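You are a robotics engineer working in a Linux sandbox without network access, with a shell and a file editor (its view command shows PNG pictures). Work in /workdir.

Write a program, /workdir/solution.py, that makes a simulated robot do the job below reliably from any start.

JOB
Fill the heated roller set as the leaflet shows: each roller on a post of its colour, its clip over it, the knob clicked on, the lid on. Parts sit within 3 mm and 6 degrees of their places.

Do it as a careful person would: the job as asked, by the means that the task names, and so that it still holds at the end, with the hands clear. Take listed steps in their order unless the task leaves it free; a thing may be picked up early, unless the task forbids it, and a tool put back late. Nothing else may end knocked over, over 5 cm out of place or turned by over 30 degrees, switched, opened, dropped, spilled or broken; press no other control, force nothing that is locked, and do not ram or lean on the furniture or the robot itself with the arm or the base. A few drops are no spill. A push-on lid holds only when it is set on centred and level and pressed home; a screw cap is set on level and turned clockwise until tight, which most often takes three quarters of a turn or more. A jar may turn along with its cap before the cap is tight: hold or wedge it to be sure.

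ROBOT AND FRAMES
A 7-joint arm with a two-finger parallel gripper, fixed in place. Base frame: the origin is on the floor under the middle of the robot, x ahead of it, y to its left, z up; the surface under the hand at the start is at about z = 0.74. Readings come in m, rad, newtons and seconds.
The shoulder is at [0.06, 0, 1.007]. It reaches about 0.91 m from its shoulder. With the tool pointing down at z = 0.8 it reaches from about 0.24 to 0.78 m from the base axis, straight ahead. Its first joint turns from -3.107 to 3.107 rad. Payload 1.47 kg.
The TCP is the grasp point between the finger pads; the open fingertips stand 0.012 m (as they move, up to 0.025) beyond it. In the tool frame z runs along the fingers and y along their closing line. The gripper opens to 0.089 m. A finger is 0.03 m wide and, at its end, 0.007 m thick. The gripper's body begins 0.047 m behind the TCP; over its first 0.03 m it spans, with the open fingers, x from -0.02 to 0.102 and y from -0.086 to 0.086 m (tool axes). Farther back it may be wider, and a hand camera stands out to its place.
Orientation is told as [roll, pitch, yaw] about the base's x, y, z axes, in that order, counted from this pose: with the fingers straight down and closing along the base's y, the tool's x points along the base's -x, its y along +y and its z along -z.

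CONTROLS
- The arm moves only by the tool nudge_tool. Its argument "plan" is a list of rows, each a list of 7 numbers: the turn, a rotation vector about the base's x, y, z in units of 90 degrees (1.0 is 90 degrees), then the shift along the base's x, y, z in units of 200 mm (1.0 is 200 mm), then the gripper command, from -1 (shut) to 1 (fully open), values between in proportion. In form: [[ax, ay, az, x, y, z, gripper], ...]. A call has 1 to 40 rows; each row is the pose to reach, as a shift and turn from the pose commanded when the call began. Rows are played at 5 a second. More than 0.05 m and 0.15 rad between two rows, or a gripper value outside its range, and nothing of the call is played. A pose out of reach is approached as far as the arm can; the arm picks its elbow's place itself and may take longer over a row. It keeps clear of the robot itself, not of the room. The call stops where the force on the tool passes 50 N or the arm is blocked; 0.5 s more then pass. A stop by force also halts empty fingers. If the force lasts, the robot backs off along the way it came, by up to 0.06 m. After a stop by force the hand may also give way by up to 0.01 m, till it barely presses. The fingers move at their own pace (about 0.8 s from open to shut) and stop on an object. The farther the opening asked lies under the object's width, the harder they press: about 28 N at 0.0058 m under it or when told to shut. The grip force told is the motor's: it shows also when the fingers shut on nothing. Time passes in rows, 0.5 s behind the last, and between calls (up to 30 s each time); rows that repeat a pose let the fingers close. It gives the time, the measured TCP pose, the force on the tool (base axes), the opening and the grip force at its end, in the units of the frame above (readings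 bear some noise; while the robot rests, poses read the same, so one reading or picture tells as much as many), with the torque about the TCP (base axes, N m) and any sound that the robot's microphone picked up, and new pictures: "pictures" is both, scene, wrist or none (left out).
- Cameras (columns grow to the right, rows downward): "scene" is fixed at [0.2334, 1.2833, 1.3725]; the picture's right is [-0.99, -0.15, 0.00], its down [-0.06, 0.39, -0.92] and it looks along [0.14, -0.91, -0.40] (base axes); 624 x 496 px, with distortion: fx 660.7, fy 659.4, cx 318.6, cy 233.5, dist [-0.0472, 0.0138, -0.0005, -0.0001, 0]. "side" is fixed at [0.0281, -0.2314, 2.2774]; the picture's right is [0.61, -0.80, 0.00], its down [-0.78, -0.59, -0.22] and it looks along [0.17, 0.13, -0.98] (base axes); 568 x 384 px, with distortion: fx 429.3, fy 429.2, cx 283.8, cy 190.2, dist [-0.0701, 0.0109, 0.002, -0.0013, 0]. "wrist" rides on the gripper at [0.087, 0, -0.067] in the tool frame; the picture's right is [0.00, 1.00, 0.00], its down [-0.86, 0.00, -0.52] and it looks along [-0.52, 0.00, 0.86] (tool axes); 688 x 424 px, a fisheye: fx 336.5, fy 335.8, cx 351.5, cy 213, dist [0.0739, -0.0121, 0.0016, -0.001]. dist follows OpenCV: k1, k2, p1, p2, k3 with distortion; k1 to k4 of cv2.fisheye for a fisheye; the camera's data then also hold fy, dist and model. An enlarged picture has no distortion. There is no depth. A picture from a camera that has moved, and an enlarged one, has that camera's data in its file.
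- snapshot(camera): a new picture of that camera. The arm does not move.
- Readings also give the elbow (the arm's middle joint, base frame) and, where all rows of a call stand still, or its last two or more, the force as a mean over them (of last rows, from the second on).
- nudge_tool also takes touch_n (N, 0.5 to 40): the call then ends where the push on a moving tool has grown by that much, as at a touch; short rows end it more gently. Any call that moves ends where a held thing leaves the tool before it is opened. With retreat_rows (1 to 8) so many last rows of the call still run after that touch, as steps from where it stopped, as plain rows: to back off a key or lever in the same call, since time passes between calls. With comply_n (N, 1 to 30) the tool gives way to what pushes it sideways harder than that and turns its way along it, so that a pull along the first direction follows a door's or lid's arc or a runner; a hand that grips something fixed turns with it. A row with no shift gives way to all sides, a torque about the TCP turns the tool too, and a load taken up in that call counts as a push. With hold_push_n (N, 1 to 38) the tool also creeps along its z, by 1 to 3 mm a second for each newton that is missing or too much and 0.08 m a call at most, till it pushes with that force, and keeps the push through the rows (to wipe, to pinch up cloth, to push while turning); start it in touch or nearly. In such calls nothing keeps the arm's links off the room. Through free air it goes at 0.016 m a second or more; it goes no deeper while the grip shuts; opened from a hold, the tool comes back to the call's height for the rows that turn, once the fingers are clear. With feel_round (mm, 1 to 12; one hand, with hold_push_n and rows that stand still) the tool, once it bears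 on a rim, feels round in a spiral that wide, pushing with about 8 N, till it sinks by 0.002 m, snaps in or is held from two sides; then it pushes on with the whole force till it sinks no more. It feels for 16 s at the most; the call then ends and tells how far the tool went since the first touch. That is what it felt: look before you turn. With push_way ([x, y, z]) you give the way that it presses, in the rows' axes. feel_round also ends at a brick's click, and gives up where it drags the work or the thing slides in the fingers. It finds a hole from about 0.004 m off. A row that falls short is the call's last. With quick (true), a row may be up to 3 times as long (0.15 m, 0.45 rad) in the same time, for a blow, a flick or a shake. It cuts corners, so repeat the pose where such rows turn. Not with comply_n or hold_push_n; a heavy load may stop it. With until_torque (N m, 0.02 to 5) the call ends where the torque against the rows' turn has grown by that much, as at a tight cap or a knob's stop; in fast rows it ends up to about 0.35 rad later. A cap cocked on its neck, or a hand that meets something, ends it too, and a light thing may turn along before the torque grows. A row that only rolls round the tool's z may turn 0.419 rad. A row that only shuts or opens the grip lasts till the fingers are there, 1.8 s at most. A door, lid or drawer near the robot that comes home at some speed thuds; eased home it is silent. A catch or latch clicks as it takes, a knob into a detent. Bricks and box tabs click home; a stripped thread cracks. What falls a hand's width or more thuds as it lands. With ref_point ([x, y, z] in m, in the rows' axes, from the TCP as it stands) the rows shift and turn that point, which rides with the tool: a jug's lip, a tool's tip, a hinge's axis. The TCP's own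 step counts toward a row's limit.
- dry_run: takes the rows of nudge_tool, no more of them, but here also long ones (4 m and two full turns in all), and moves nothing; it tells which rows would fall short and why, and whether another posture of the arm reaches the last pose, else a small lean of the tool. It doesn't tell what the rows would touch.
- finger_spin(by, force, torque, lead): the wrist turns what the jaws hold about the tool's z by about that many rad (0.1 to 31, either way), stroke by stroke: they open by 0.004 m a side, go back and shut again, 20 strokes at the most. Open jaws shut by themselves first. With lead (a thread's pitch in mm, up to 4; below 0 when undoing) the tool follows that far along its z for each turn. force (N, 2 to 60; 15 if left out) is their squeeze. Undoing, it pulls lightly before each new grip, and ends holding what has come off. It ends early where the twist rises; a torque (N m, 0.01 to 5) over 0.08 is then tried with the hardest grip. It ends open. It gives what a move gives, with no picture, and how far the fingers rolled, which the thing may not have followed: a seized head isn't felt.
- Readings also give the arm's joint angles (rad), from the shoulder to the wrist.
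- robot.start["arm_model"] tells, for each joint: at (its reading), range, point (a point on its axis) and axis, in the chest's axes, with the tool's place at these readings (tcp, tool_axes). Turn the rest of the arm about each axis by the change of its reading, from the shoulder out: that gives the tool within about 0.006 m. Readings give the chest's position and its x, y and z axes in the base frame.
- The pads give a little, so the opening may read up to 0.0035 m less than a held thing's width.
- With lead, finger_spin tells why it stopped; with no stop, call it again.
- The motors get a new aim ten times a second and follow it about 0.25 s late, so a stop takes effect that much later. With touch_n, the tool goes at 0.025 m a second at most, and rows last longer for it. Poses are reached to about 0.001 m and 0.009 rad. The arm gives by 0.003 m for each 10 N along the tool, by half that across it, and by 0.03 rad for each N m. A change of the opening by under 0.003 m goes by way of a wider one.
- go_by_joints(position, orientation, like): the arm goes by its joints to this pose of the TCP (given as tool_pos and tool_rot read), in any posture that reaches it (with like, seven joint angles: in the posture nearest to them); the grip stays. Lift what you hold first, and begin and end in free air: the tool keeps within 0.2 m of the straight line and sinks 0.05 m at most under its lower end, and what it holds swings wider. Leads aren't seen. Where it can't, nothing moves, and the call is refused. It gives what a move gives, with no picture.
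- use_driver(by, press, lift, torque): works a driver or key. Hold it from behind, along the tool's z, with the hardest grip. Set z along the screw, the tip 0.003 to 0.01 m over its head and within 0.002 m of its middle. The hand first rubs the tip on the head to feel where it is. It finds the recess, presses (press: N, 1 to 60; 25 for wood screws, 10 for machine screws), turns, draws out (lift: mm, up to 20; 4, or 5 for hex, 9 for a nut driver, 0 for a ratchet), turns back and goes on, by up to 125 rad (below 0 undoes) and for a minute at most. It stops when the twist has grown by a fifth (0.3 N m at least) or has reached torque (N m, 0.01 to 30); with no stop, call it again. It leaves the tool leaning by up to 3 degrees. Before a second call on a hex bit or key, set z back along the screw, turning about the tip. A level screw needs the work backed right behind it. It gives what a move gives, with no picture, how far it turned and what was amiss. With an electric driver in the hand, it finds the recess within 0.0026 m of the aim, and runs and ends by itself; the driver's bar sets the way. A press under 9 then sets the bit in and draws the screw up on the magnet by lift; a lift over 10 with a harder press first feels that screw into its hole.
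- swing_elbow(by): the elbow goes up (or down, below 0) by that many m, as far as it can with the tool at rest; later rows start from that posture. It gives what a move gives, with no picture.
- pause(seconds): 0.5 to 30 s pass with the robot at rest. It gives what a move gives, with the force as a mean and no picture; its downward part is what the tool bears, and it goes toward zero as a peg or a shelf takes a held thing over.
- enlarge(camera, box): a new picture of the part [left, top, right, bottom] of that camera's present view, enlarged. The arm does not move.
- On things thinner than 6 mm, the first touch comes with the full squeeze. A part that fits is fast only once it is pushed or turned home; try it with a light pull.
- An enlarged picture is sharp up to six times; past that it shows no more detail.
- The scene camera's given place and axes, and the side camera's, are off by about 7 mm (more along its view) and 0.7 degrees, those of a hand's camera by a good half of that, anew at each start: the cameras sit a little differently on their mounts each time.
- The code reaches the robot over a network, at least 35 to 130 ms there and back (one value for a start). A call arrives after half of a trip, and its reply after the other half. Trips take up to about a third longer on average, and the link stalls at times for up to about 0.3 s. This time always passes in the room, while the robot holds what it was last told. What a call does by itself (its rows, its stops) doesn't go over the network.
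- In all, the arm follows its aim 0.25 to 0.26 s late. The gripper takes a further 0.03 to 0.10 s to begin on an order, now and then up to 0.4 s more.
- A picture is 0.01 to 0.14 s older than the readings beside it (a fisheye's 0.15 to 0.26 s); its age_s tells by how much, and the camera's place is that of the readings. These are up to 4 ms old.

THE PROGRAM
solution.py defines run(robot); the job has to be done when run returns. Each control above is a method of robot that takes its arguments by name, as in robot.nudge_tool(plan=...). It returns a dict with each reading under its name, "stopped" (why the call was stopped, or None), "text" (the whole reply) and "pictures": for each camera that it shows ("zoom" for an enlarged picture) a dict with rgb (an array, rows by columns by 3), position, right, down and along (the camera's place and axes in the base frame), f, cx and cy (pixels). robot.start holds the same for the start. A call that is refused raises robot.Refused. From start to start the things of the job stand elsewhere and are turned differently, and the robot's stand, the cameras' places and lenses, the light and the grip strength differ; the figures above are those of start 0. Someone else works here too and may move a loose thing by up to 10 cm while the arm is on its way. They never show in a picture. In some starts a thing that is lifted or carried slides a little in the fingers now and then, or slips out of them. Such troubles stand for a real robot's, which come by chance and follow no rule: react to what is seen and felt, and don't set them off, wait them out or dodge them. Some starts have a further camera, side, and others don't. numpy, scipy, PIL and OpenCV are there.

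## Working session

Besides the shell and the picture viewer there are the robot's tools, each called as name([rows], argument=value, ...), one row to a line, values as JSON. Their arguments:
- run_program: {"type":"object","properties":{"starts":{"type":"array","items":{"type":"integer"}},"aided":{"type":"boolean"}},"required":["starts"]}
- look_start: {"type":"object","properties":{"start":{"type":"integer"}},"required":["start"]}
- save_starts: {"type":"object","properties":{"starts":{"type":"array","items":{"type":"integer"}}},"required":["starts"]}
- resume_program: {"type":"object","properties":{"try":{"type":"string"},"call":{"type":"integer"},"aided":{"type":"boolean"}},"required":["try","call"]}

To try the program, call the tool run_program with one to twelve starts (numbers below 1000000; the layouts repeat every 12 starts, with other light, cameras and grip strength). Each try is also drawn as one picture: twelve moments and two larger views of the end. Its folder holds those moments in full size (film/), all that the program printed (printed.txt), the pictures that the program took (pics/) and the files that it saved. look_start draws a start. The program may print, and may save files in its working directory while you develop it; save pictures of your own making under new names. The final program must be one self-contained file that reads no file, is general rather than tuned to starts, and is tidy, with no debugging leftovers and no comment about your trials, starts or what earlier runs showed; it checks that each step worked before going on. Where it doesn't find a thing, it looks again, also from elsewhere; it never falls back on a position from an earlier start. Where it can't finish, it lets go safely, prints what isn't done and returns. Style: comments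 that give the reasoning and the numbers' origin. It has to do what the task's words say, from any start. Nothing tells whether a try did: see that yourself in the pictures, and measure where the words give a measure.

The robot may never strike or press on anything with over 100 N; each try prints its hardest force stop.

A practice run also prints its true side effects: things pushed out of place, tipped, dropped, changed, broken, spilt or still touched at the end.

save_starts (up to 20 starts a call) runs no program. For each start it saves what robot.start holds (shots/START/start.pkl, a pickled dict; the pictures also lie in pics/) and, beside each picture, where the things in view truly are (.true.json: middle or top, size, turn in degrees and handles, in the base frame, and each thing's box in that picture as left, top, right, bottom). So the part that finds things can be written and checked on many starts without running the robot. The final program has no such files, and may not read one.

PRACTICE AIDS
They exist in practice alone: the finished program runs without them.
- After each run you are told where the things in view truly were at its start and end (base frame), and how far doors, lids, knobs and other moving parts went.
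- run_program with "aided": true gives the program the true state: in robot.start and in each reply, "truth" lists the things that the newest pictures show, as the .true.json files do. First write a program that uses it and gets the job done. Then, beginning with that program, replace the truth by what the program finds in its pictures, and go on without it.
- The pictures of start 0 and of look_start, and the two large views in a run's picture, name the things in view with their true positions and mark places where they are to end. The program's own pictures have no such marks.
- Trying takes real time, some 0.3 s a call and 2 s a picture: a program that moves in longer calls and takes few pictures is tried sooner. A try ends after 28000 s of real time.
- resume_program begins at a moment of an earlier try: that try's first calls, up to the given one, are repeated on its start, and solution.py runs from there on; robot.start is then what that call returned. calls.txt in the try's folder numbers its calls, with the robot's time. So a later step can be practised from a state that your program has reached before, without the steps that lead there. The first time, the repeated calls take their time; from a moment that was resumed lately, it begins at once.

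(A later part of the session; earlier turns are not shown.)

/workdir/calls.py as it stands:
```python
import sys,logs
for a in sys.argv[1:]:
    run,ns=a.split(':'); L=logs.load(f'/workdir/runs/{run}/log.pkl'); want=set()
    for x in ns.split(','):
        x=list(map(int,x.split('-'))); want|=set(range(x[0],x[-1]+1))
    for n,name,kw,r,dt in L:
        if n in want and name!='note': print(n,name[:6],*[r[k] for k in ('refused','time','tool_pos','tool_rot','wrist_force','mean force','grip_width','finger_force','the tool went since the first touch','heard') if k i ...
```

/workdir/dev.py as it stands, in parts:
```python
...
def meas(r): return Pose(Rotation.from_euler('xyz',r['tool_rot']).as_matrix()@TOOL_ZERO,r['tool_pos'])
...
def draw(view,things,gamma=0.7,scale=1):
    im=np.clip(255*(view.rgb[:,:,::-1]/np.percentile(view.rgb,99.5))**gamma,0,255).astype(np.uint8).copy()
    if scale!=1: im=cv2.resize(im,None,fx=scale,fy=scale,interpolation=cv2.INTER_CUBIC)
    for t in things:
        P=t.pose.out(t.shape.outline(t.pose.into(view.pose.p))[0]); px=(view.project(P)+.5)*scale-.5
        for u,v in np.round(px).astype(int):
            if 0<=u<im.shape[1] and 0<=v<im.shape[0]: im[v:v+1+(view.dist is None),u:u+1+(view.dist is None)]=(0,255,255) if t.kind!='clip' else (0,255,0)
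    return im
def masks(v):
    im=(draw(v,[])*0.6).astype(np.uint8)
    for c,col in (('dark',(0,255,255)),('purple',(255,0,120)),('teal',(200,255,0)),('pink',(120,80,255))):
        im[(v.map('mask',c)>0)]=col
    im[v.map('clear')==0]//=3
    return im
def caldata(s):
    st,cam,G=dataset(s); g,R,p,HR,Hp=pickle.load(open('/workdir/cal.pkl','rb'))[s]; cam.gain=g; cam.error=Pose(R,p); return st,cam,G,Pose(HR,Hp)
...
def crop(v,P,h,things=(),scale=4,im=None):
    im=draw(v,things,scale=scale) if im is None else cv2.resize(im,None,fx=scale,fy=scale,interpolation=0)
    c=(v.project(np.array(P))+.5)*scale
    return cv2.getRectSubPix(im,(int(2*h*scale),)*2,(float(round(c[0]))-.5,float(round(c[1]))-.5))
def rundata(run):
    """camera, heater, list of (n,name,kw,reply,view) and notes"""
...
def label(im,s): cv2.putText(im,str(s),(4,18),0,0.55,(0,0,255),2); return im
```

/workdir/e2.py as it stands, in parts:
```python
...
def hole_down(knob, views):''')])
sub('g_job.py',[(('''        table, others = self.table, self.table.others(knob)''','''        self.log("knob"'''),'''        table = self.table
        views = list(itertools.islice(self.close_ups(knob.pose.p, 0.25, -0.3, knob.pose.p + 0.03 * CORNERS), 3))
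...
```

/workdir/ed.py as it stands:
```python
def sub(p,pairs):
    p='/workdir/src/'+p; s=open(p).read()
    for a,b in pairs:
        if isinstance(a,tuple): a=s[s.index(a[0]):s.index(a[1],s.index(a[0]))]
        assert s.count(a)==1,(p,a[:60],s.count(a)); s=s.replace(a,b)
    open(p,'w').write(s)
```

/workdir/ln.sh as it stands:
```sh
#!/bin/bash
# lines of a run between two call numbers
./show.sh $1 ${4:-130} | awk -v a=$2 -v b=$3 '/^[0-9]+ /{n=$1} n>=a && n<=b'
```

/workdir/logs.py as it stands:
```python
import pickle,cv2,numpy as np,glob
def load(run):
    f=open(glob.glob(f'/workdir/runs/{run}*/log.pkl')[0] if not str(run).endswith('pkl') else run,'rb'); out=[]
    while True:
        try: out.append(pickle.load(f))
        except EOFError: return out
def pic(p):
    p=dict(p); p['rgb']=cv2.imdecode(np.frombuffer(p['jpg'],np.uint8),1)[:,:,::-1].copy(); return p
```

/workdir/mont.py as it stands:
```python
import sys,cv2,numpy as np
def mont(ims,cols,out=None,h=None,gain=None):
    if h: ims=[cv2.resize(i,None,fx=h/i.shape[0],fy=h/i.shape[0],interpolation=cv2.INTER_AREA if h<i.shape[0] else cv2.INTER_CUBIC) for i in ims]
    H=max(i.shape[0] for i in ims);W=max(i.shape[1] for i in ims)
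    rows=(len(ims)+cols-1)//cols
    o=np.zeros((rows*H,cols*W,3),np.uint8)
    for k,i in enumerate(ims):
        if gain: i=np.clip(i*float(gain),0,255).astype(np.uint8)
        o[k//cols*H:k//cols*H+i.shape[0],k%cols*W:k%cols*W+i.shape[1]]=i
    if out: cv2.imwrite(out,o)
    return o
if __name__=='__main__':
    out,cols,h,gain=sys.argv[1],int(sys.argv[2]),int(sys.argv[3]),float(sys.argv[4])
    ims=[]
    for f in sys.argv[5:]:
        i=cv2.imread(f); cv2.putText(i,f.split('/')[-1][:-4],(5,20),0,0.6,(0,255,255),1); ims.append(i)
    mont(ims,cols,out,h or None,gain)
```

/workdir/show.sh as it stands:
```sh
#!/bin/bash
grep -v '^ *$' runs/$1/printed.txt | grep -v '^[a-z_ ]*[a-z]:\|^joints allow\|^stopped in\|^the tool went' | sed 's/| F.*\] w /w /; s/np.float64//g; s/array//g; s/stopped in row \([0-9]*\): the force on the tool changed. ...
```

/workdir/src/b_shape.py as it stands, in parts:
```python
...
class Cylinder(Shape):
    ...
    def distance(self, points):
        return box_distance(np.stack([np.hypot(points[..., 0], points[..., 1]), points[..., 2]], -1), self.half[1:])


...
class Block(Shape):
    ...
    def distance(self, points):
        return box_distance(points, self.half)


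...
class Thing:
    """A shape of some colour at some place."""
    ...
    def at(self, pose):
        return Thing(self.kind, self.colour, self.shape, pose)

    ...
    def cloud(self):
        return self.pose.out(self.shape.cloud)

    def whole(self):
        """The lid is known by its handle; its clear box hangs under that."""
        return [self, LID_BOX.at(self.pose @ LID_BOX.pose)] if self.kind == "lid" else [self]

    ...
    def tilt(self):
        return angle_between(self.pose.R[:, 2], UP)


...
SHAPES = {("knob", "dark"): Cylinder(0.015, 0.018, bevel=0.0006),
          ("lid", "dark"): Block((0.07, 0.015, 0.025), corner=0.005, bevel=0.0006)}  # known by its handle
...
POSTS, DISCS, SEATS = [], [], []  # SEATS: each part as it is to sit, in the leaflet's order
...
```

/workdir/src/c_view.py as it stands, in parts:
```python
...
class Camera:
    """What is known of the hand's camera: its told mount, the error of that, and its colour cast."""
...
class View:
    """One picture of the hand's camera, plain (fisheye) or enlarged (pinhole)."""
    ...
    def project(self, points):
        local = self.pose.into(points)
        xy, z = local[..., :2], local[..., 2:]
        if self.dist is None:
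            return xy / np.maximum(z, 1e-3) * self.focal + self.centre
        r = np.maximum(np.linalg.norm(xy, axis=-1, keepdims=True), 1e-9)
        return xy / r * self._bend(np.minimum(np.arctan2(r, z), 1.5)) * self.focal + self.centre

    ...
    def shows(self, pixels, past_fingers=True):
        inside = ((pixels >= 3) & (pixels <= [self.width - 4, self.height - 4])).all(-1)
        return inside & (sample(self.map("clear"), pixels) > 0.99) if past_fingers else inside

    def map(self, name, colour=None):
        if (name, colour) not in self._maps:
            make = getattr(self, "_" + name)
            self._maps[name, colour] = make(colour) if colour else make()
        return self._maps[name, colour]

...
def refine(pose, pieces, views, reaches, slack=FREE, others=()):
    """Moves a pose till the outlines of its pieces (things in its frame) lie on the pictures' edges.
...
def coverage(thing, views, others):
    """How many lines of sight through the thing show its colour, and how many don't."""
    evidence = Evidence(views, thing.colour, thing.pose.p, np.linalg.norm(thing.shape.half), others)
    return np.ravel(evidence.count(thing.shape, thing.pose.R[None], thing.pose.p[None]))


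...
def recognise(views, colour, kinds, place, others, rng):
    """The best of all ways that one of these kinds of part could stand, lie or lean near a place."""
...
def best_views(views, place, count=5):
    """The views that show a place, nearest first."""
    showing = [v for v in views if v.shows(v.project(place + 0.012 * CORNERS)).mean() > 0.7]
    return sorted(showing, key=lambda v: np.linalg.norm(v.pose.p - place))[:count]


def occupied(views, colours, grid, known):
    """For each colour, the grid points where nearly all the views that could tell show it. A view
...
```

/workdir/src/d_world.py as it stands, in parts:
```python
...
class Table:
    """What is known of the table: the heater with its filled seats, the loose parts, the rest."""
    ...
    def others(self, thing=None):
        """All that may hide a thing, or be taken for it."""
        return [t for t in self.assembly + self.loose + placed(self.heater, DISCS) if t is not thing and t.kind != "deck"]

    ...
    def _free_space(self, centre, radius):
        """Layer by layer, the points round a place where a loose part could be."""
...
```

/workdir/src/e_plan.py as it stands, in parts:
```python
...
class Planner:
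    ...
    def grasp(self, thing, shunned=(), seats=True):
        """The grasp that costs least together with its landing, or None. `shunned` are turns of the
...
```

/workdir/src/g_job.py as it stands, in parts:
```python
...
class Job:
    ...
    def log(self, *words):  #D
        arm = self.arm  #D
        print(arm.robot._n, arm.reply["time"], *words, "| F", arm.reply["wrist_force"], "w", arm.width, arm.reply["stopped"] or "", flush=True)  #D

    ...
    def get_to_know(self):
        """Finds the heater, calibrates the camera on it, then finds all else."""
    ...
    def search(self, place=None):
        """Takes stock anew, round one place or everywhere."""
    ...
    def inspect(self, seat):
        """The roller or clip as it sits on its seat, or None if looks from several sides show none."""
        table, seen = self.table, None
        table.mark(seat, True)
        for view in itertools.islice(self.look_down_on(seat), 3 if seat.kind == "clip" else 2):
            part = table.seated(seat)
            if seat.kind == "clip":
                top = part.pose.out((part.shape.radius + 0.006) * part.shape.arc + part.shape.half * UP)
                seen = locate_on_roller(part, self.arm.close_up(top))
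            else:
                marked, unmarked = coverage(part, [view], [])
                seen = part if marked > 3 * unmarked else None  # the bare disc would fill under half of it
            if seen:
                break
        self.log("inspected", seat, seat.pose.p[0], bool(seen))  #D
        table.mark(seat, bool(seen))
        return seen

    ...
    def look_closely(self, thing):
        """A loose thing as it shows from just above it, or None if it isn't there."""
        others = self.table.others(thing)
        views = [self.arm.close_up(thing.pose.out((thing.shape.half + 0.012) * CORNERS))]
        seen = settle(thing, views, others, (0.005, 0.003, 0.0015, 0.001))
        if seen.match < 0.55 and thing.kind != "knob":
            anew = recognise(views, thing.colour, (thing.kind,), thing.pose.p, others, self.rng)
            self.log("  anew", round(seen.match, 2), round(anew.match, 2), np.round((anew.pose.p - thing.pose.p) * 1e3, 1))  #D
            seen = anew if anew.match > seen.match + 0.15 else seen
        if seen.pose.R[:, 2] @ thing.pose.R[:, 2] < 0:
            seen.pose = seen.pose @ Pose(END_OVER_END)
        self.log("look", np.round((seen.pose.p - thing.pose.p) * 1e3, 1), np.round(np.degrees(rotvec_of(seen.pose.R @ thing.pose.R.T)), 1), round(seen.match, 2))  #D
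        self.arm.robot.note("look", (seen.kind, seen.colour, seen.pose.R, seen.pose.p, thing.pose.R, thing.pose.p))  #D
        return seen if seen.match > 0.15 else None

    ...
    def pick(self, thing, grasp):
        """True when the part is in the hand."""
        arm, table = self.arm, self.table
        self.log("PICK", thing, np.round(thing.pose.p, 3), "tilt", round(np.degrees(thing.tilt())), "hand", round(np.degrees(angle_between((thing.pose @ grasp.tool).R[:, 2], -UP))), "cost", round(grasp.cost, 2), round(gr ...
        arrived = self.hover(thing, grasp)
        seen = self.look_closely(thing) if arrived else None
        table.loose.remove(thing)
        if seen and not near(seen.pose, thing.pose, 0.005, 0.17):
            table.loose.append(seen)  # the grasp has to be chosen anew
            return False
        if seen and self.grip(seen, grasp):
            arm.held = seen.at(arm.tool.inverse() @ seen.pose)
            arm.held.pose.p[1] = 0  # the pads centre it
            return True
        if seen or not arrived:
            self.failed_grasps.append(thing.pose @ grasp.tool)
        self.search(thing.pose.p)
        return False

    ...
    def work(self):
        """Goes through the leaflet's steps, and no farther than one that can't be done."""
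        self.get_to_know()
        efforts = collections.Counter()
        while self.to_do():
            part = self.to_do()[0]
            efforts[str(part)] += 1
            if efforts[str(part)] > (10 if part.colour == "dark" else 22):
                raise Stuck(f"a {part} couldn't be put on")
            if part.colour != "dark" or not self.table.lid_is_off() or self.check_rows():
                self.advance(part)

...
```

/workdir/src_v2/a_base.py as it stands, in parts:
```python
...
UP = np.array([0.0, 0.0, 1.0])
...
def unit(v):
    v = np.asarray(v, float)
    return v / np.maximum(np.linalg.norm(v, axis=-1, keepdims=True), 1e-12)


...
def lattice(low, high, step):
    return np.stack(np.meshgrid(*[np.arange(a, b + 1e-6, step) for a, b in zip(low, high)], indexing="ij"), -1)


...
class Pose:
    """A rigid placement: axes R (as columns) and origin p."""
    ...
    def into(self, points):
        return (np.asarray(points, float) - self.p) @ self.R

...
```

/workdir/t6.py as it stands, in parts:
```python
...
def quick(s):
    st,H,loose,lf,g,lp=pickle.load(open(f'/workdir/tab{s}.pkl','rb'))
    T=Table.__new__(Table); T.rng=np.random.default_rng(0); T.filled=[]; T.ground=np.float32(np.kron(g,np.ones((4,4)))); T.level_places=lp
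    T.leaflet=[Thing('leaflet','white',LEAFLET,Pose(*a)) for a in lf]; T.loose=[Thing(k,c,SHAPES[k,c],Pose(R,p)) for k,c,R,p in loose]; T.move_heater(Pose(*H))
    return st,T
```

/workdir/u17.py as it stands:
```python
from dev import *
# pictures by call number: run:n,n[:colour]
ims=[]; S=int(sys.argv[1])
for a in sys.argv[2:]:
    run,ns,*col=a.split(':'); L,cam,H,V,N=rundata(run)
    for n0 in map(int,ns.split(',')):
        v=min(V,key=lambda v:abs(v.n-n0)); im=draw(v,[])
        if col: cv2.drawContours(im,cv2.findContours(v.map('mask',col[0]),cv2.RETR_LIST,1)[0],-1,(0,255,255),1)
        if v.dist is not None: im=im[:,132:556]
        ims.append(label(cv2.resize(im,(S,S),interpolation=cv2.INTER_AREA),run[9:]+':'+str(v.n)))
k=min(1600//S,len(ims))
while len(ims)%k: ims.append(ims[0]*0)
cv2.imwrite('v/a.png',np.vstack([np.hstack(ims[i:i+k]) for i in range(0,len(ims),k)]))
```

```bash
cd /workdir && export OMP_NUM_THREADS=1 OPENBLAS_NUM_THREADS=1 && for r in 013_start1 018_start13 026_start25 031_start37; do echo == $r; ./show.sh $r 110 | sed -n '/PICK lid/,$p' | grep -E "PICK lid|look|shut|DROP|in hand|saw"; done; python calls.py 031_start37:635-639; python u17.py 400 031_start37:635 026_start25:$(./show.sh 026_start25 | sed -n '/PICK lid/,$p' | grep look | head -1 | cut -d' ' -f1)
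```

```text
== 013_start1
665 1052.2 PICK lid [0.697 0.125 0.839] tilt 0 hand 0 cost 0.45 0.031 w 0.0885 
670 1059.2 look [ 0.1 -0.5  0.8] [0.1 0.  0. ] 0.82 w 0.0313 
672 1062.9 shut [-0.1 -0.8  0.3] 0.015 w 0.016 
673 1064.9 DROPPED [0.697 0.123 0.998] snap w 0.0002 stopped in row 5: the held thing left the tool; the comma
   saw lid [0.6988 0.1227 0.8386] 0 0.63 1
723 1117.0 PICK lid [0.699 0.123 0.839] tilt 0 hand 0 cost 0.47 0.031 w 0.0888 
728 1124.5 look [-0.5  0.3  0.5] [-0.3 -0.1  0.1] 0.78 w 0.0314 
730 1128.0 shut [-0.5  0.6 -0.2] 0.015 w 0.0159 
731 1130.3 DROPPED [0.698 0.123 0.996] snap w 0.0001 stopped in row 5: the held thing left the tool; the comma
   saw lid [0.6892 0.1093 0.8393] 0 0.59 1
782 1181.8 PICK lid [0.689 0.109 0.839] tilt 0 hand 0 cost 0.46 0.031 w 0.089 
787 1189.1 look [-0.3  0.2 -0.6] [-0.1 -0.1  0. ] 0.76 w 0.0307 
789 1192.6 shut [-0.7  0.1  0.3] 0.015 w 0.0158 
793 1197.6 in hand [ 1.   0.3 -1.2] [-0.  0.  0.] 0.8 w 0.0158 
== 018_start13
573 958.5 PICK lid [0.697 0.124 0.838] tilt 0 hand 0 cost 0.46 0.031 w 0.0888 
578 965.7 look [-0.4  0.1  0.4] [-0.1 -0.3 -0.1] 0.78 w 0.0307 
580 969.1 shut [ 0.1 -0.1  0.5] 0.015 w 0.0159 
584 974.8 in hand [ 0.7  0.7 -0.5] [ 0.1 -0.1 -0. ] 0.83 w 0.0159 
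== 026_start25
616 940.2 PICK lid [0.696 0.123 0.838] tilt 0 hand 0 cost 0.46 0.031 w 0.0888 
621 947.0 look [0.3 0.2 1.1] [ 0.1  0.  -0. ] 0.81 w 0.0304 
623 949.9 shut [-0.5  0.2 -0.2] 0.015 w 0.0159 
627 954.5 in hand [ 1.1  0.1 -0.1] [ 0.1 -0.1 -0.1] 0.83 w 0.0159 
== 031_start37
630 992.7 PICK lid [0.698 0.124 0.838] tilt 0 hand 0 cost 0.46 0.031 w 0.0889 
635 999.6 look [-0.2 -0.5  0.8] [-0.1 -0.1 -0.1] 0.82 w 0.0304 
637 1002.8 shut [ 0.  -1.  -0.1] 0.015 w 0.0161 
638 1004.4 DROPPED [0.696 0.123 0.993] snapthud w 0.0 
   saw lid [0.6916 0.1188 0.8386] 0 0.58 1
688 1052.5 PICK lid [0.692 0.119 0.839] tilt 0 hand 0 cost 0.46 0.031 w 0.0887 
693 1059.3 look [-1.   0.4 -0.3] [-0.2 -0.3  0. ] 0.76 w 0.031 
695 1062.6 shut [ 0.5 -0.1  0.3] 0.015 w 0.0161 
699 1067.5 in hand [-0.4 -0.2 -1.2] [0.1 0.  0. ] 0.83 w 0.0161 
635 enlarg 
636 nudge_ 1001.6 [0.6973, 0.1224, 0.8572] [-0.004, 0.0, -0.785] [-0.4, -1.1, 0.5] 0.0304 0.2 
637 nudge_ 1002.8 [0.6974, 0.1224, 0.8573] [-0.004, 0.0, -0.785] [-0.1, -0.3, -0.3] [-0.02, 0.02, -0.14] 0.0161 28.2 
638 nudge_ 1004.4 [0.6965, 0.123, 0.9926] [-0.002, 0.0, -0.784] [-1.0, 0.6, 0.1] 0.0 2.0 thud 
639 nudge_ 1005.4 [0.6969, 0.123, 0.9936] [0.0, -0.002, -0.784] [0.7, 0.3, 0.5] [-0.07, 0.08, -0.2] 0.0201 0.1 
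```

View /workdir/v/a.png

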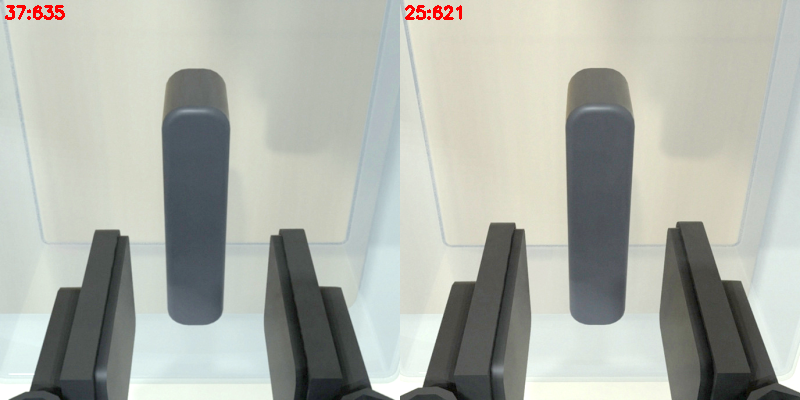

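```bash
cd /workdir && export OMP_NUM_THREADS=1 OPENBLAS_NUM_THREADS=1 && python u17.py 400 031_start37:644,647,650,653; python - <<'E'
from t6 import *
for s in range(12):
    st,T=quick(s); lid=[t for t in T.loose if t.kind=='lid'][0]; c=lid.whole()[-1].cloud()
    print(s,round(min(T.leaflet[0].distance(c+h*UP).min() for h in np.arange(0,0.16,0.01))*1e3),end='; ')
E
```

```text
0 26; 1 102; 2 42; 3 155; 4 89; 5 50; 6 70; 7 66; 8 69; 9 66; 10 52; 11 50; 
```

View /workdir/v/a.png

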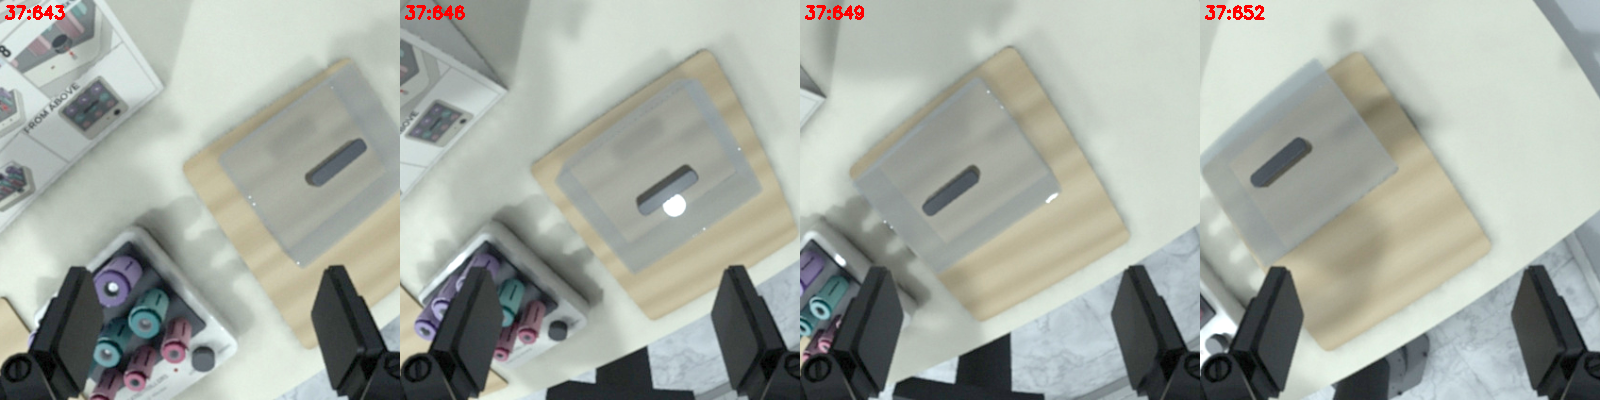

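```bash
cd /workdir && export OMP_NUM_THREADS=1 OPENBLAS_NUM_THREADS=1 && cat > u37.py <<'E'
from dev import *
ims=[]
for a in sys.argv[1:]:
    run,ns=a.split(':'); L,cam,H,V,N=rundata(run)
    for n0 in map(int,ns.split(',')):
        n,kw,r,i=[x for x in N if x[0]==n0 and x[1]=='look'][0]; v=V[i-1]; t=Thing(r[0],r[1],SHAPES[r[0],r[1]],Pose(r[2],r[3]))
        pose,sup=refine(t.pose,t.at(Pose()).whole(),[v],(0.001,)); print(run,n0,t,round(np.degrees(t.tilt())),'support',round(sup,2),coverage(t,[v],[]))
        im=draw(v,[t]); cv2.drawContours(im,cv2.findContours(v.map('filled',t.colour),cv2.RETR_LIST,1)[0],-1,(0,0,255),2)
        ims.append(label(cv2.resize(im,(320,320),interpolation=cv2.INTER_AREA),run[9:]+':'+str(n0)))
cv2.imwrite('v/a.png',np.hstack(ims))
E
python u37.py 031_start40:162 031_start39:289 031_start46:145 027_start34:145,299
```

```text
031_start40 162 purple clip 0 support 0.66 [25.31 19.69]
031_start39 289 teal roller 0 support 0.62 [75.77 54.23]
031_start46 145 purple clip 0 support 0.55 [49.58 24.42]
027_start34 145 purple clip 0 support 0.56 [47.2 25.8]
027_start34 299 teal clip 0 support 0.67 [68.47 27.53]
```

View /workdir/v/a.png

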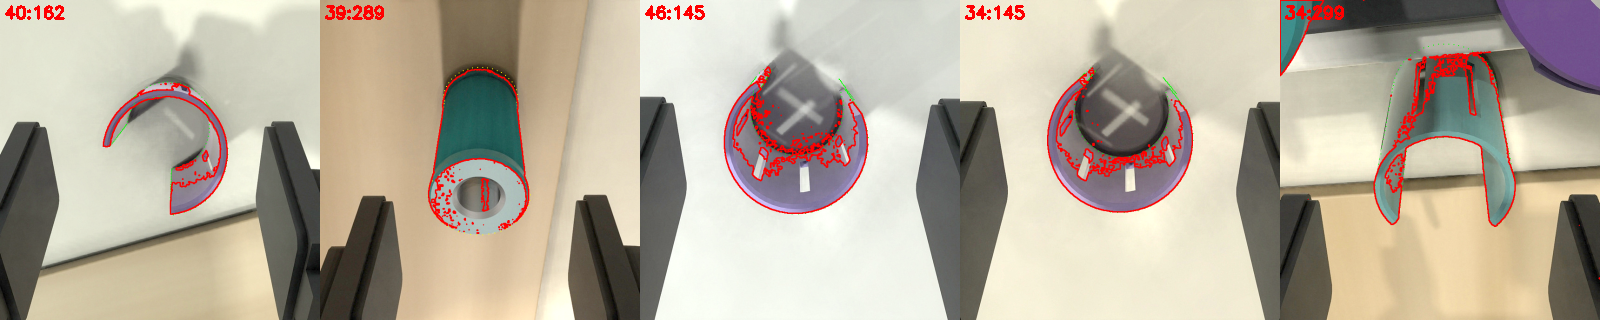

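```bash
cd /workdir && export OMP_NUM_THREADS=1 OPENBLAS_NUM_THREADS=1 && ./ln.sh 027_start35 440 545 120 | grep -v "heater\|via\|down\|shut"; cat > u38.py <<'E'
from dev import *
out=[]
for d in sorted(glob.glob('runs/01[78]_*')+glob.glob('runs/02[67]_*')+glob.glob('runs/03[1-9]_*')):
    run=d[5:]; L=logs.load(f'/workdir/{d}/log.pkl'); st=L[0][3]; cam=Camera(st['pictures']['wrist'],meas(st))
    for n,name,kw,r,dt in L[1:]:
        if name=='note':
            if kw=='cal': cam.gain=r[0]; cam.error=Pose(r[1],r[2])
            if kw=='down' and SEATS[r[2]].kind=='roller':
                v=View(logs.pic(last),cam,w); s=SEATS[r[2]]; m,u=coverage(s.at(Pose(r[0],r[1])@s.pose),[v],[]); out.append((round(m/(m+u+1e-9),2),run,n,str(s)))
            continue
        if 'grip_width' in r: w=r['grip_width']
        for c,p in r.get('pictures',{}).items(): last=p
out.sort(); print(len(out))
for o in out[:22]: print(*o,end=' | ')
E
python u38.py
```

```text
441 715.0 inspected pink clip 0.0 True w 0.0886 
441 715.0 PICK pink clip [ 0.487 -0.052  0.755] tilt 89 hand 29 cost 3.06 0.046 w 0.0886 
446 726.8 look [-0.6 -0.6 -0.8] [ 2.1  0.1 -0.1] 0.84 w 0.0452 
449 731.7 landing ((2.06), (-0.06), ([0.413, 0.289, 0.816])) w 0.0295 
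455 738.5 in hand [-0.6 -0.8  1.5] [ 0.  -0.5  0. ] 0.93 w 0.0291 
456 743.5 lowered [1.4 0.9 1.2]  w 0.0291 TOUCH
   ring [-2.4  3.9  0.3  1.3  0.1] 0.4 99
464 752.3 inspected pink clip -0.06 True w 0.0888 
   ring [-1.1  0.2 -2.3 -0.   1.3] -13.9 99
   ring [-0.2  0.2 -2.3  0.1  0.8] 0.2 113
   ring [-0.2  0.3 -2.3  0.3  1.2] -6.2 109
477 767.6 inspected pink clip 0.06 False w 0.0888 
477 767.6 SEARCH None w 0.0888 
   [refused] 512 go_by_joints it found no way there; nothing moved
   saw pink clip [0.4273 0.1032 0.771 ] 0 0.68 1
518 810.6 PICK pink clip [0.427 0.103 0.771] tilt 0 hand 15 cost 1.63 0.046 w 0.0888 
524 825.1 look [ 0.4  0.7 -1.7] [ 0.  0. -0.] 0.85 w 0.046 
527 830.5 landing ((1.03), (0.06), ([0.496, 0.202, 0.816])) w 0.029 
531 834.3 in hand [ 1.  -0.8  1.1] [ 0.1  0.1 -0.3] 0.99 w 0.029 
532 836.9 lowered [-0.7 -0.7 62.6]  w 0.029 TOUCH
533 843.7 felt [1.7 2.8 0.7]  w 0.029 stopped in row 6: it sank and bears again, or is held from two sides; the commande
   ring [-1.9  2.2  0.3  0.2  1.7] 0.6 99
541 851.3 inspected pink clip 0.06 True w 0.0888 
   ring [-3.2  3.   0.2 -0.1 -1.4] 0.5 100
545 855.1 inspected purple clip -0.06 True w 0.0888 
   ring [-2.6  3.1  0.3 -0.3 -0.5] -0.1 100
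272
0.44 017_start23 420 pink roller | 0.45 017_start23 417 pink roller | 0.45 026_start25 384 pink roller | 0.46 017_start23 411 pink roller | 0.46 017_start23 414 pink roller | 0.46 026_start25 387 pink roller | 0.46 027_start30 124 purple roller | 0.47 026_start25 390 pink roller | 0.48 026_start25 394 pink roller | 0.48 027_start30 121 purple roller | 0.49 017_start23 92 purple roller | 0.49 017_start23 101 purple roller | 0.51 017_start23 95 purple roller | 0.52 017_start23 98 purple roller | 0.52 027_start33 125 purple roller | 0.53 027_start33 122 purple roller | 0.97 017_start23 396 pink roller | 0.97 031_start39 304 teal roller | 0.98 017_start17 256 teal roller | 0.98 017_start17 423 pink roller | 0.98 017_start20 269 teal roller | 0.98 017_start20 289 teal roller | 
```

```bash
cd /workdir && export OMP_NUM_THREADS=1 OPENBLAS_NUM_THREADS=1 && ./show.sh 027_start35 90 | grep -E "(saw|gone|PICK) pink"; for d in runs/01[78]_* runs/02[67]_* runs/031_*; do echo -n "$(basename $d | cut -c10-):$(./show.sh $(basename $d) | sed '/PICK/q' | grep saw | grep -v ' 0$' | wc -l) "; done
```

```text
   saw pink roller [0.143  0.4039 0.7796] 0 0.92 3
   saw pink roller [0.3573 0.5091 0.7791] 0 0.91 2
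   saw pink clip [ 0.4867 -0.0524  0.7555] 89 0.9 3
   saw pink clip [0.4045 0.0394 0.7691] 0 0.74 2
   saw pink roller [0.3065 0.3044 0.7711] 0 0.56 1
358 579.5 PICK pink roller [0.306 0.304 0.771] tilt 0 hand 0 cost 0.24 0.04 w 0.0889 
378 614.6 PICK pink roller [0.357 0.509 0.779] tilt 0 hand 0 cost 0.36 0.04 w 0.0885 
398 646.5 PICK pink roller [0.143 0.404 0.78 ] tilt 0 hand 0 cost 0.37 0.04 w 0.0889 
419 678.0 PICK pink clip [0.404 0.039 0.769] tilt 0 hand 0 cost 1.2 0.046 w 0.0889 
441 715.0 PICK pink clip [ 0.487 -0.052  0.755] tilt 89 hand 29 cost 3.06 0.046 w 0.0886 
   saw pink clip [0.4273 0.1032 0.771 ] 0 0.68 1
518 810.6 PICK pink clip [0.427 0.103 0.771] tilt 0 hand 15 cost 1.63 0.046 w 0.0888 
16:20 17:20 19:20 20:20 21:20 23:20 12:20 13:20 14:20 15:20 18:20 22:20 24:20 25:20 26:20 27:20 28:20 29:20 30:20 31:20 32:20 33:20 34:20 35:19 36:20 37:20 38:20 39:20 40:20 46:20 
```

```bash
cd /workdir && export OMP_NUM_THREADS=1 OPENBLAS_NUM_THREADS=1 && cat > u39.py <<'E'
from dev import *
L,cam,H,V,N=rundata('027_start35')
sv=V[:13]; P=np.array([0.4273,0.1032,0.769]); bv=best_views(sv,P,6); print(len(bv))
cv2.imwrite('v/a.png',np.vstack([np.hstack([crop(v,P,35,[],scale=3) for v in bv]),np.hstack([crop(v,P,35,[],scale=3,im=masks(v)) for v in bv])]))
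for seed in range(3):
    T=Table(H,sv,np.random.default_rng(seed)); print(len(T.loose))
T.loose=[t for t in T.loose if np.linalg.norm(t.pose.p-P)>0.02]
grid=np.concatenate(list(T._free_space(P,0.04)))
cl=occupied(sv,['pink'],grid,T.assembly)['pink']; print(len(cl),cl.mean(0)*1e3)
for seed in range(4):
    t=recognise(best_views(sv,P),'pink',('roller','clip'),cl.mean(0),T.others(),np.random.default_rng(seed)); print(t,t.pose.p*1e3,t.tilt(),t.match)
E
python u39.py | grep -v saw
```

```text
2
20
20
20
155 [426.75 107.79 776.33]
pink clip [427.54 102.63 769.84] 0.0 0.5182407275602173
pink clip [427.44 102.92 769.34] 0.0 0.5576742210005888
pink clip [427.44 103.27 768.74] 0.0 0.5603498180771358
pink clip [427.59 102.45 769.96] 0.0 0.4961465936368044
```

View /workdir/v/a.png

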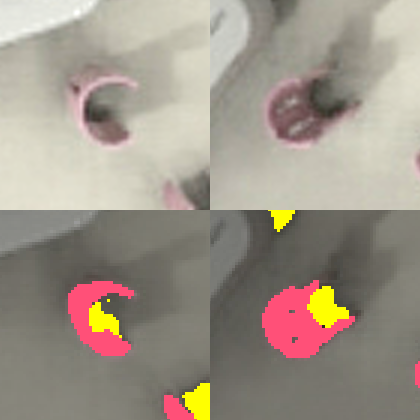

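```bash
cd /workdir && export OMP_NUM_THREADS=1 OPENBLAS_NUM_THREADS=1 && python - <<'E'
from ed import sub
sub('g_job.py',[('''        if seen or not arrived:
            self.failed_grasps.append(thing.pose @ grasp.tool)
''','''        self.failed_grasps.append(thing.pose @ grasp.tool)
'''),
('seen.match > 0.15 else None','seen.match > 0.1 else None  # an empty place rates 0, a glinting part 0.2 or more'),
('# the bare disc would fill under half of it','# the bare disc would fill only half of it'),
('''        self.get_to_know()
        efforts''','''        self.get_to_know()
        if any(map(self.table.missing, SEATS)):  # a part that isn't known of might be knocked over
            self.search()
        efforts'''),
('(10 if part.colour == "dark" else 22)','(12 if part.colour == "dark" else 22)')])
E
cat src/a_base.py; sed -n '1,/^END_OVER_END/p' src/b_shape.py; cat build.sh
```

```text
import collections
import functools
import itertools

import cv2
import numpy as np
from scipy import ndimage
from scipy.spatial import cKDTree
from scipy.spatial.transform import Rotation

UP = np.array([0.0, 0.0, 1.0])
TOOL_ZERO = np.diag([-1.0, 1.0, -1.0])  # the tool's axes where tool_rot reads zero


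# ---------------------------------------------------------------- geometry

def unit(v):
    v = np.asarray(v, float)
    return v / np.maximum(np.linalg.norm(v, axis=-1, keepdims=True), 1e-12)


def turn(rotvec):
    return cv2.Rodrigues(np.asarray(rotvec, float))[0]


def rotvec_of(matrix):
    return Rotation.from_matrix(matrix).as_rotvec()


def heading(angle):
    return np.stack([np.cos(angle), np.sin(angle), np.zeros_like(angle, float)], -1)


def angle_between(a, b):
    return float(np.arccos(np.clip(unit(a) @ unit(b), -1, 1)))


def wrap(angle):
    return (angle + np.pi) % (2 * np.pi) - np.pi


def axes_from(z, y):
    """A rotation matrix with this z axis and a y axis as near to y as can be."""
    z = unit(z)
    x = np.cross(y, z)
    if np.linalg.norm(x) < 1e-6:
        x = np.cross(np.roll(z, 1) + [0.3, 0.1, 0.2], z)
    x = unit(x)
    return np.column_stack([x, np.cross(z, x), z])


def lattice(low, high, step):
    return np.stack(np.meshgrid(*[np.arange(a, b + 1e-6, step) for a, b in zip(low, high)], indexing="ij"), -1)


def yaw_of(pose):
    return float(np.arctan2(pose.R[1, 0], pose.R[0, 0]))


class Pose:
    """A rigid placement: axes R (as columns) and origin p."""

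    def __init__(self, R=np.eye(3), p=(0, 0, 0)):
        self.R, self.p = np.array(R, float), np.array(p, float)

    def __matmul__(self, other):
        return Pose(self.R @ other.R, self.R @ other.p + self.p)

    def inverse(self):
        return Pose(self.R.T, -self.R.T @ self.p)

    def out(self, points):
        return np.asarray(points, float) @ self.R.T + self.p

    def into(self, points):
        return (np.asarray(points, float) - self.p) @ self.R

    def shifted(self, by):
        return Pose(self.R, self.p + by)

    def nudged(self, step):
        """Shifted by step[:3] and turned by step[3:], both in its own axes."""
        return self @ Pose(turn(step[3:]), step[:3])


def near(a, b, distance, angle):
    return np.linalg.norm(a.p - b.p) < distance and np.linalg.norm(rotvec_of(a.R @ b.R.T)) < angle


def tool_axes(yaw, lean=0.0):
    """Fingers down, turned by yaw; a positive lean brings the camera's view toward the vertical."""
    return Rotation.from_euler("xyz", [0, lean, yaw]).as_matrix() @ TOOL_ZERO


# ---------------------------------------------------------------- kinematics

class Kinematics:
    """The arm's joint model, used to tell beforehand what it can reach and in which posture."""

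    def __init__(self, start):
        model = start["arm_model"]
        self.chest = Pose(np.array(start["chest axes"]).T, start["chest position"])
        self.at = np.array(model["at"])
        self.low, self.high = np.array(model["range"]).T
        self.low[3] = 0.55  # the elbow is straight at 0.4, where the arm can't be steered well
        self.points, self.axes = np.array(model["point"]), unit(model["axis"])
        self.tool = Pose(np.array(model["tool_axes"]).T, model["tcp"])
        self.shoulder = self.chest.out(self.points[0])

    def forward(self, joints):
        """The tool's pose, and a point on each joint's axis with that axis."""
        R, p = self.chest.R, self.chest.p
        points, axes = np.empty((7, 3)), np.empty((7, 3))
        for i in range(7):
            points[i], axes[i] = R @ self.points[i] + p, R @ self.axes[i]
            R = R @ turn(self.axes[i] * (joints[i] - self.at[i]))
            p = points[i] - R @ self.points[i]
        return Pose(R, p) @ self.tool, points, axes

    def bearing(self, point):
        return np.arctan2(point[1] - self.shoulder[1], point[0] - self.shoulder[0])

    def solve(self, pose, seed=None, margin=0.15):
        """Joint angles for a tool pose with the elbow straight up (third joint at zero), or None.
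        They keep off the joints' stops, since the arm picks a slightly different posture itself."""
        if np.linalg.norm(pose.out([0, 0, -0.247]) - self.shoulder) > 0.72:  # the links' sum, to the wrist
            return None
        if seed is None:
            bearing = self.bearing(pose.p - 0.2 * pose.R[:, 2])
            yaw = np.arctan2(pose.R[0, 1], -pose.R[1, 1])
            seed = [bearing, 0.1, 0, 1.6, 0, 1.4, wrap(bearing - yaw)]
        joints, free = np.array(seed, float), [0, 1, 3, 4, 5, 6]
        for _ in range(30):
            tool, points, axes = self.forward(joints)
            error = np.r_[pose.p - tool.p, 0.3 * rotvec_of(pose.R @ tool.R.T)]
            if np.linalg.norm(error) < 3e-4:
                joints[6] = wrap(joints[6])
                return joints if np.all((joints > self.low + margin) & (joints < self.high - margin)) else None
            J = np.vstack([np.cross(axes, tool.p - points).T, 0.3 * axes.T])[:, free]
            step = J.T @ np.linalg.solve(J @ J.T + 1e-4 * np.eye(6), error)
            joints[free] += step * min(1.0, 0.5 / np.abs(step).max())
        return None


# ---------------------------------------------------------------- shapes

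class Edges:
    """A shape's edges. Each run is points along one, the normals of its two faces, and its bevel."""

    def __init__(self, runs):
        self.points, self.face_a, self.face_b = (
            np.concatenate([np.broadcast_to(run[i], run[0].shape) for run in runs]) for i in range(3))
        self.bevel = np.concatenate([np.full(len(run[0]), run[3]) for run in runs])

    def outline(self, eye):
        """Those points where one face is seen and the other is not, with the outward normal of the
        line of sight there and the edge's direction. A bevelled edge lies a little farther in."""
        sight = self.points - eye
        a, b = (self.face_a * sight).sum(1), (self.face_b * sight).sum(1)
        normal = unit(np.abs(b)[:, None] * self.face_a + np.abs(a)[:, None] * self.face_b)
        inset = self.bevel * np.minimum(np.abs(a), np.abs(b)) / np.hypot(a, b)
        keep = a * b < 0
        return (self.points - inset[:, None] * normal)[keep], normal[keep], np.cross(self.face_a, self.face_b)[keep]


class Shape:
    """A solid centred on its origin. It tells which lines of sight meet it, its outline as seen from
    a point, and how far points are from it; `cloud` holds points on its surface."""

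    def fine_outline(self, eye):
        """The outline with the small features that only an enlarged picture shows."""
        return self.outline(eye)


def joined(*outlines):
    return tuple(np.concatenate([np.broadcast_to(o[i], o[0].shape) for o in outlines]) for i in range(3))


class Cylinder(Shape):
    """Its axis is z. Its side is left out for the angle `gap` to either side of -y."""

    def __init__(self, radius, length, bevel=0.0, gap=0.0):
        self.radius, self.length, self.gap = radius, length, gap
        self.half = np.array([radius, radius, length / 2])
        self.arc = heading(np.linspace(gap, 2 * np.pi - gap, 49)[:-1] + (np.pi - gap) / 48 - np.pi / 2)
        self.levels = np.linspace(-0.46, 0.46, max(int(length / 0.0025), 2))[:, None] * length * UP
        self.rims = [(self.arc * radius + end * length / 2, self.arc, end, bevel) for end in (UP, -UP)]
        self.edges = Edges(self.rims)
        ring = heading(np.linspace(gap, 2 * np.pi - gap, 21) - np.pi / 2) * radius
        heights = np.linspace(-0.5, 0.5, int(length / 0.007) + 2)[:, None, None] * length * UP
        self.cloud = (ring + heights).reshape(-1, 3)

    def crossings(self, eye, rays, *radii):
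        """For each radius, where along the rays they enter and leave a cylinder that wide."""
        ex, ey, ez = eye[..., 0], eye[..., 1], eye[..., 2]
        dx, dy, dz = rays[..., 0], rays[..., 1], rays[..., 2] + 1e-9
        flat = dx * dx + dy * dy + 1e-10
        nearest, miss = -(ex * dx + ey * dy) / flat, (ex * dy - ey * dx) ** 2 / flat
        middle, span = -ez / dz, self.length / 2 / np.abs(dz)
        for radius in radii:
            chord = np.sqrt(np.maximum(radius ** 2 - miss, 0) / flat)
            yield [np.clip(t, middle - span, middle + span) for t in (nearest - chord, nearest + chord)]

    def hits(self, eye, rays):
        (enter, leave), = self.crossings(eye, rays, self.radius)
        return enter < leave

    def outline(self, eye):
        pieces = [self.edges.outline(eye)]
        away = np.hypot(eye[0], eye[1])
        for side in (1, -1) if away > self.radius else ():
            out = heading(np.arctan2(eye[1], eye[0]) + side * np.arccos(self.radius / away))
            pieces.append((out * self.side_radius(self.levels[:, 2:]) + self.levels, out, UP))
        return joined(*pieces)

    def side_radius(self, z):
        return self.radius

    def distance(self, points):
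        return box_distance(np.stack([np.hypot(points[..., 0], points[..., 1]), points[..., 2]], -1), self.half[1:])


class Spool(Cylinder):
    """A roller. Between its two 4 mm rims the ribbed body is 0.8 mm slimmer all round; the mouth of
    its steel bore is 1 mm wider than half the roller."""

    def side_radius(self, z):
        return self.radius - 0.0008 * (np.abs(z) < self.length / 2 - 0.004)

    def fine_outline(self, eye):
        mouth = self.arc * (self.radius / 2 + 0.0005) + np.sign(eye[2]) * self.half * UP
        facing = abs(eye[2]) - self.half[2] > 0.25 * np.linalg.norm(eye)
        return joined(self.outline(eye), *[(mouth, -self.arc, np.cross(UP, self.arc))] * bool(facing))


class Shell(Cylinder):
    """A clip: a 2 mm wall, open over 100 degrees toward -y, with four slots of 3 by 33.6 mm."""

    SLOTS = heading(np.radians([15, 65, 115, 165]))
    SLOT_HALF = (0.0015, 0.0168)

    def __init__(self, inner, length):
        super().__init__(inner + 0.002, length, gap=np.radians(50))
        self.inner = inner
        walls = ((self.radius, 1), (inner, -1))
        runs = self.rims + [(self.arc * inner + end * length / 2, -self.arc, end, 0.001) for end in (UP, -UP)]
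        for side, (radius, face) in itertools.product((1, -1), walls):
            out = heading(side * self.gap - np.pi / 2)
            runs.append((out * radius + self.levels, face * out, side * np.cross(out, UP), 0.0))
        self.edges = Edges(runs)
        runs, (wide, long) = [], self.SLOT_HALF
        for out, side, (radius, face) in itertools.product(self.SLOTS, (1, -1), walls):
            aside = side * np.cross(UP, out)
            runs += [(out * radius + wide * aside + 0.58 * self.levels[::3], face * out, -aside, 0.0),
                     (out * radius + side * long * UP + np.outer([-0.4, 0, 0.4], wide * aside), face * out, -side * UP, 0.0)]
        self.slot_edges = Edges(runs)

    def in_gap(self, x, y):
        return np.abs(x) <= -y * float(np.tan(self.gap))

    def hits(self, eye, rays):
        """The slots count as solid here."""
        def solid(t):
            return ~self.in_gap(eye[..., 0] + t * rays[..., 0], eye[..., 1] + t * rays[..., 1])

        (enter, leave), (near_end, far_start) = self.crossings(eye, rays, self.radius, self.inner)
        return (((enter < near_end) & (solid(enter) | solid(near_end)))
                | ((far_start < leave) & (solid(far_start) | solid(leave))))

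    def outline(self, eye):
        points, normal, along = super().outline(eye)
        keep = ~self.hits(eye, points + 0.001 * normal - eye)
        return points[keep], normal[keep], along[keep]

    def fine_outline(self, eye):
        points, normal, along = self.slot_edges.outline(eye)
        through = points + 0.001 * normal
        path = through + np.arange(-0.06, 0.06, 0.0005)[:, None, None] * unit(through - eye)
        x, y, z = np.moveaxis(path, 2, 0)
        radius = np.hypot(x, y)
        in_slot = (radius ** 2 - (path @ self.SLOTS.T).max(2) ** 2 < self.SLOT_HALF[0] ** 2) & (np.abs(z) < self.SLOT_HALF[1])
        in_wall = (radius > self.inner) & (radius < self.radius) & (np.abs(z) < self.half[2])
        keep = ~(in_wall & ~in_slot & ~self.in_gap(x, y)).any(0)
        return joined(self.outline(eye), (points[keep], normal[keep], along[keep]))


class Block(Shape):
    """A box with rounded upright corners."""

    def __init__(self, size, corner=0.0, bevel=0.0, spacing=0.005):
        self.half = half = np.array(size) / 2
        self.length = size[2]
        axes, edges, faces = np.eye(3), [], []
        for i in range(3):
            j, k = (i + 1) % 3, (i + 2) % 3
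            extent = half[i] - (bevel if i == 2 else corner)
            line = np.linspace(-extent, extent, int(extent / 0.0015) + 2)[:, None] * axes[i]
            for a in (axes[j], -axes[j]):
                for b in (axes[k], -axes[k]):
                    edges.append((line + (a + b) * half, a, b, 0.586 * corner if i == 2 else bevel))
            ticks = [np.linspace(-h, h, 2 if n == i else int(2 * h / spacing) + 2) for n, h in enumerate(half)]
            faces.append(np.stack(np.meshgrid(*ticks), -1).reshape(-1, 3))
        self.edges, self.cloud = Edges(edges), np.concatenate(faces)
        core = np.clip(self.cloud[:, :2], corner - half[:2], half[:2] - corner)
        beyond = self.cloud[:, :2] - core
        self.cloud[:, :2] = core + unit(beyond) * np.minimum(np.linalg.norm(beyond, axis=1), corner)[:, None]

    def hits(self, eye, rays):
        rays = rays + 1e-9
        middle, span = -eye / rays, self.half.astype(rays.dtype) / np.abs(rays)
        return (middle - span).max(-1) < (middle + span).min(-1)

    def outline(self, eye):
        return self.edges.outline(eye)

    def distance(self, points):
        return box_distance(points, self.half)


class Hood(Block):
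    """A clear box, open below. Through its top shows the lower edge of the walls that face away."""

    def __init__(self, size, wall):
        super().__init__(size, corner=2 * wall, bevel=wall / 2)
        inside = Block(np.array(size) - [2 * wall, 2 * wall, 0], corner=4 * wall).edges
        low = (inside.face_a + inside.face_b)[:, 2] < 0
        self.rim, self.outward = inside.points[low], (inside.face_a + inside.face_b + UP)[low]

    def outline(self, eye):
        away = ((self.rim - eye) * self.outward).sum(1) > 0.02
        rim = self.rim[away], -self.outward[away], np.cross(UP, self.outward[away])
        return joined(super().outline(eye), rim)


def box_distance(points, half):
    d = np.abs(points) - half
    return np.linalg.norm(np.maximum(d, 0), axis=-1) + np.minimum(d.max(-1), 0)


END_OVER_END = np.diag([-1.0, 1.0, -1.0])  # leaves a clip's gap where it is
#!/bin/bash
cd /workdir
if [ "$1" = final ]; then cat src/[a-k]_*.py | grep -v '#D$' > solution.py; else cat src/[a-k]_*.py src/rec.py $1 > solution.py; fi
python -c "import solution"
```

```bash
cd /workdir && export OMP_NUM_THREADS=1 OPENBLAS_NUM_THREADS=1 && cat > u40.py <<'E'
from t6 import *
ims=[]
for s in range(12):
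    st,cam,G,H=caldata(s); _,T=quick(s); lf=T.leaflet[0]; vs=[v for g in G for v in g[1] if v.dist is not None]
    P=lf.pose.out(lattice([-0.22,-0.16,0.005],[0.22,0.16,0.005],0.0011)[:,::-1,0].transpose(1,0,2))
    v=max(vs,key=lambda v:v.shows(v.project(P[::10,::10])).mean()**2*unit(lf.pose.into(v.pose.p))[2]/np.linalg.norm(v.pose.p-lf.pose.p))
    px=v.project(P).astype(np.float32); ims.append(label(cv2.remap(draw(v,[],1.0),px[...,0],px[...,1],cv2.INTER_CUBIC),s))
cv2.imwrite('v/a.png',np.vstack([np.hstack(ims[i:i+4]) for i in (0,4,8)]))
E
python u40.py
```

```text
(no output)
```

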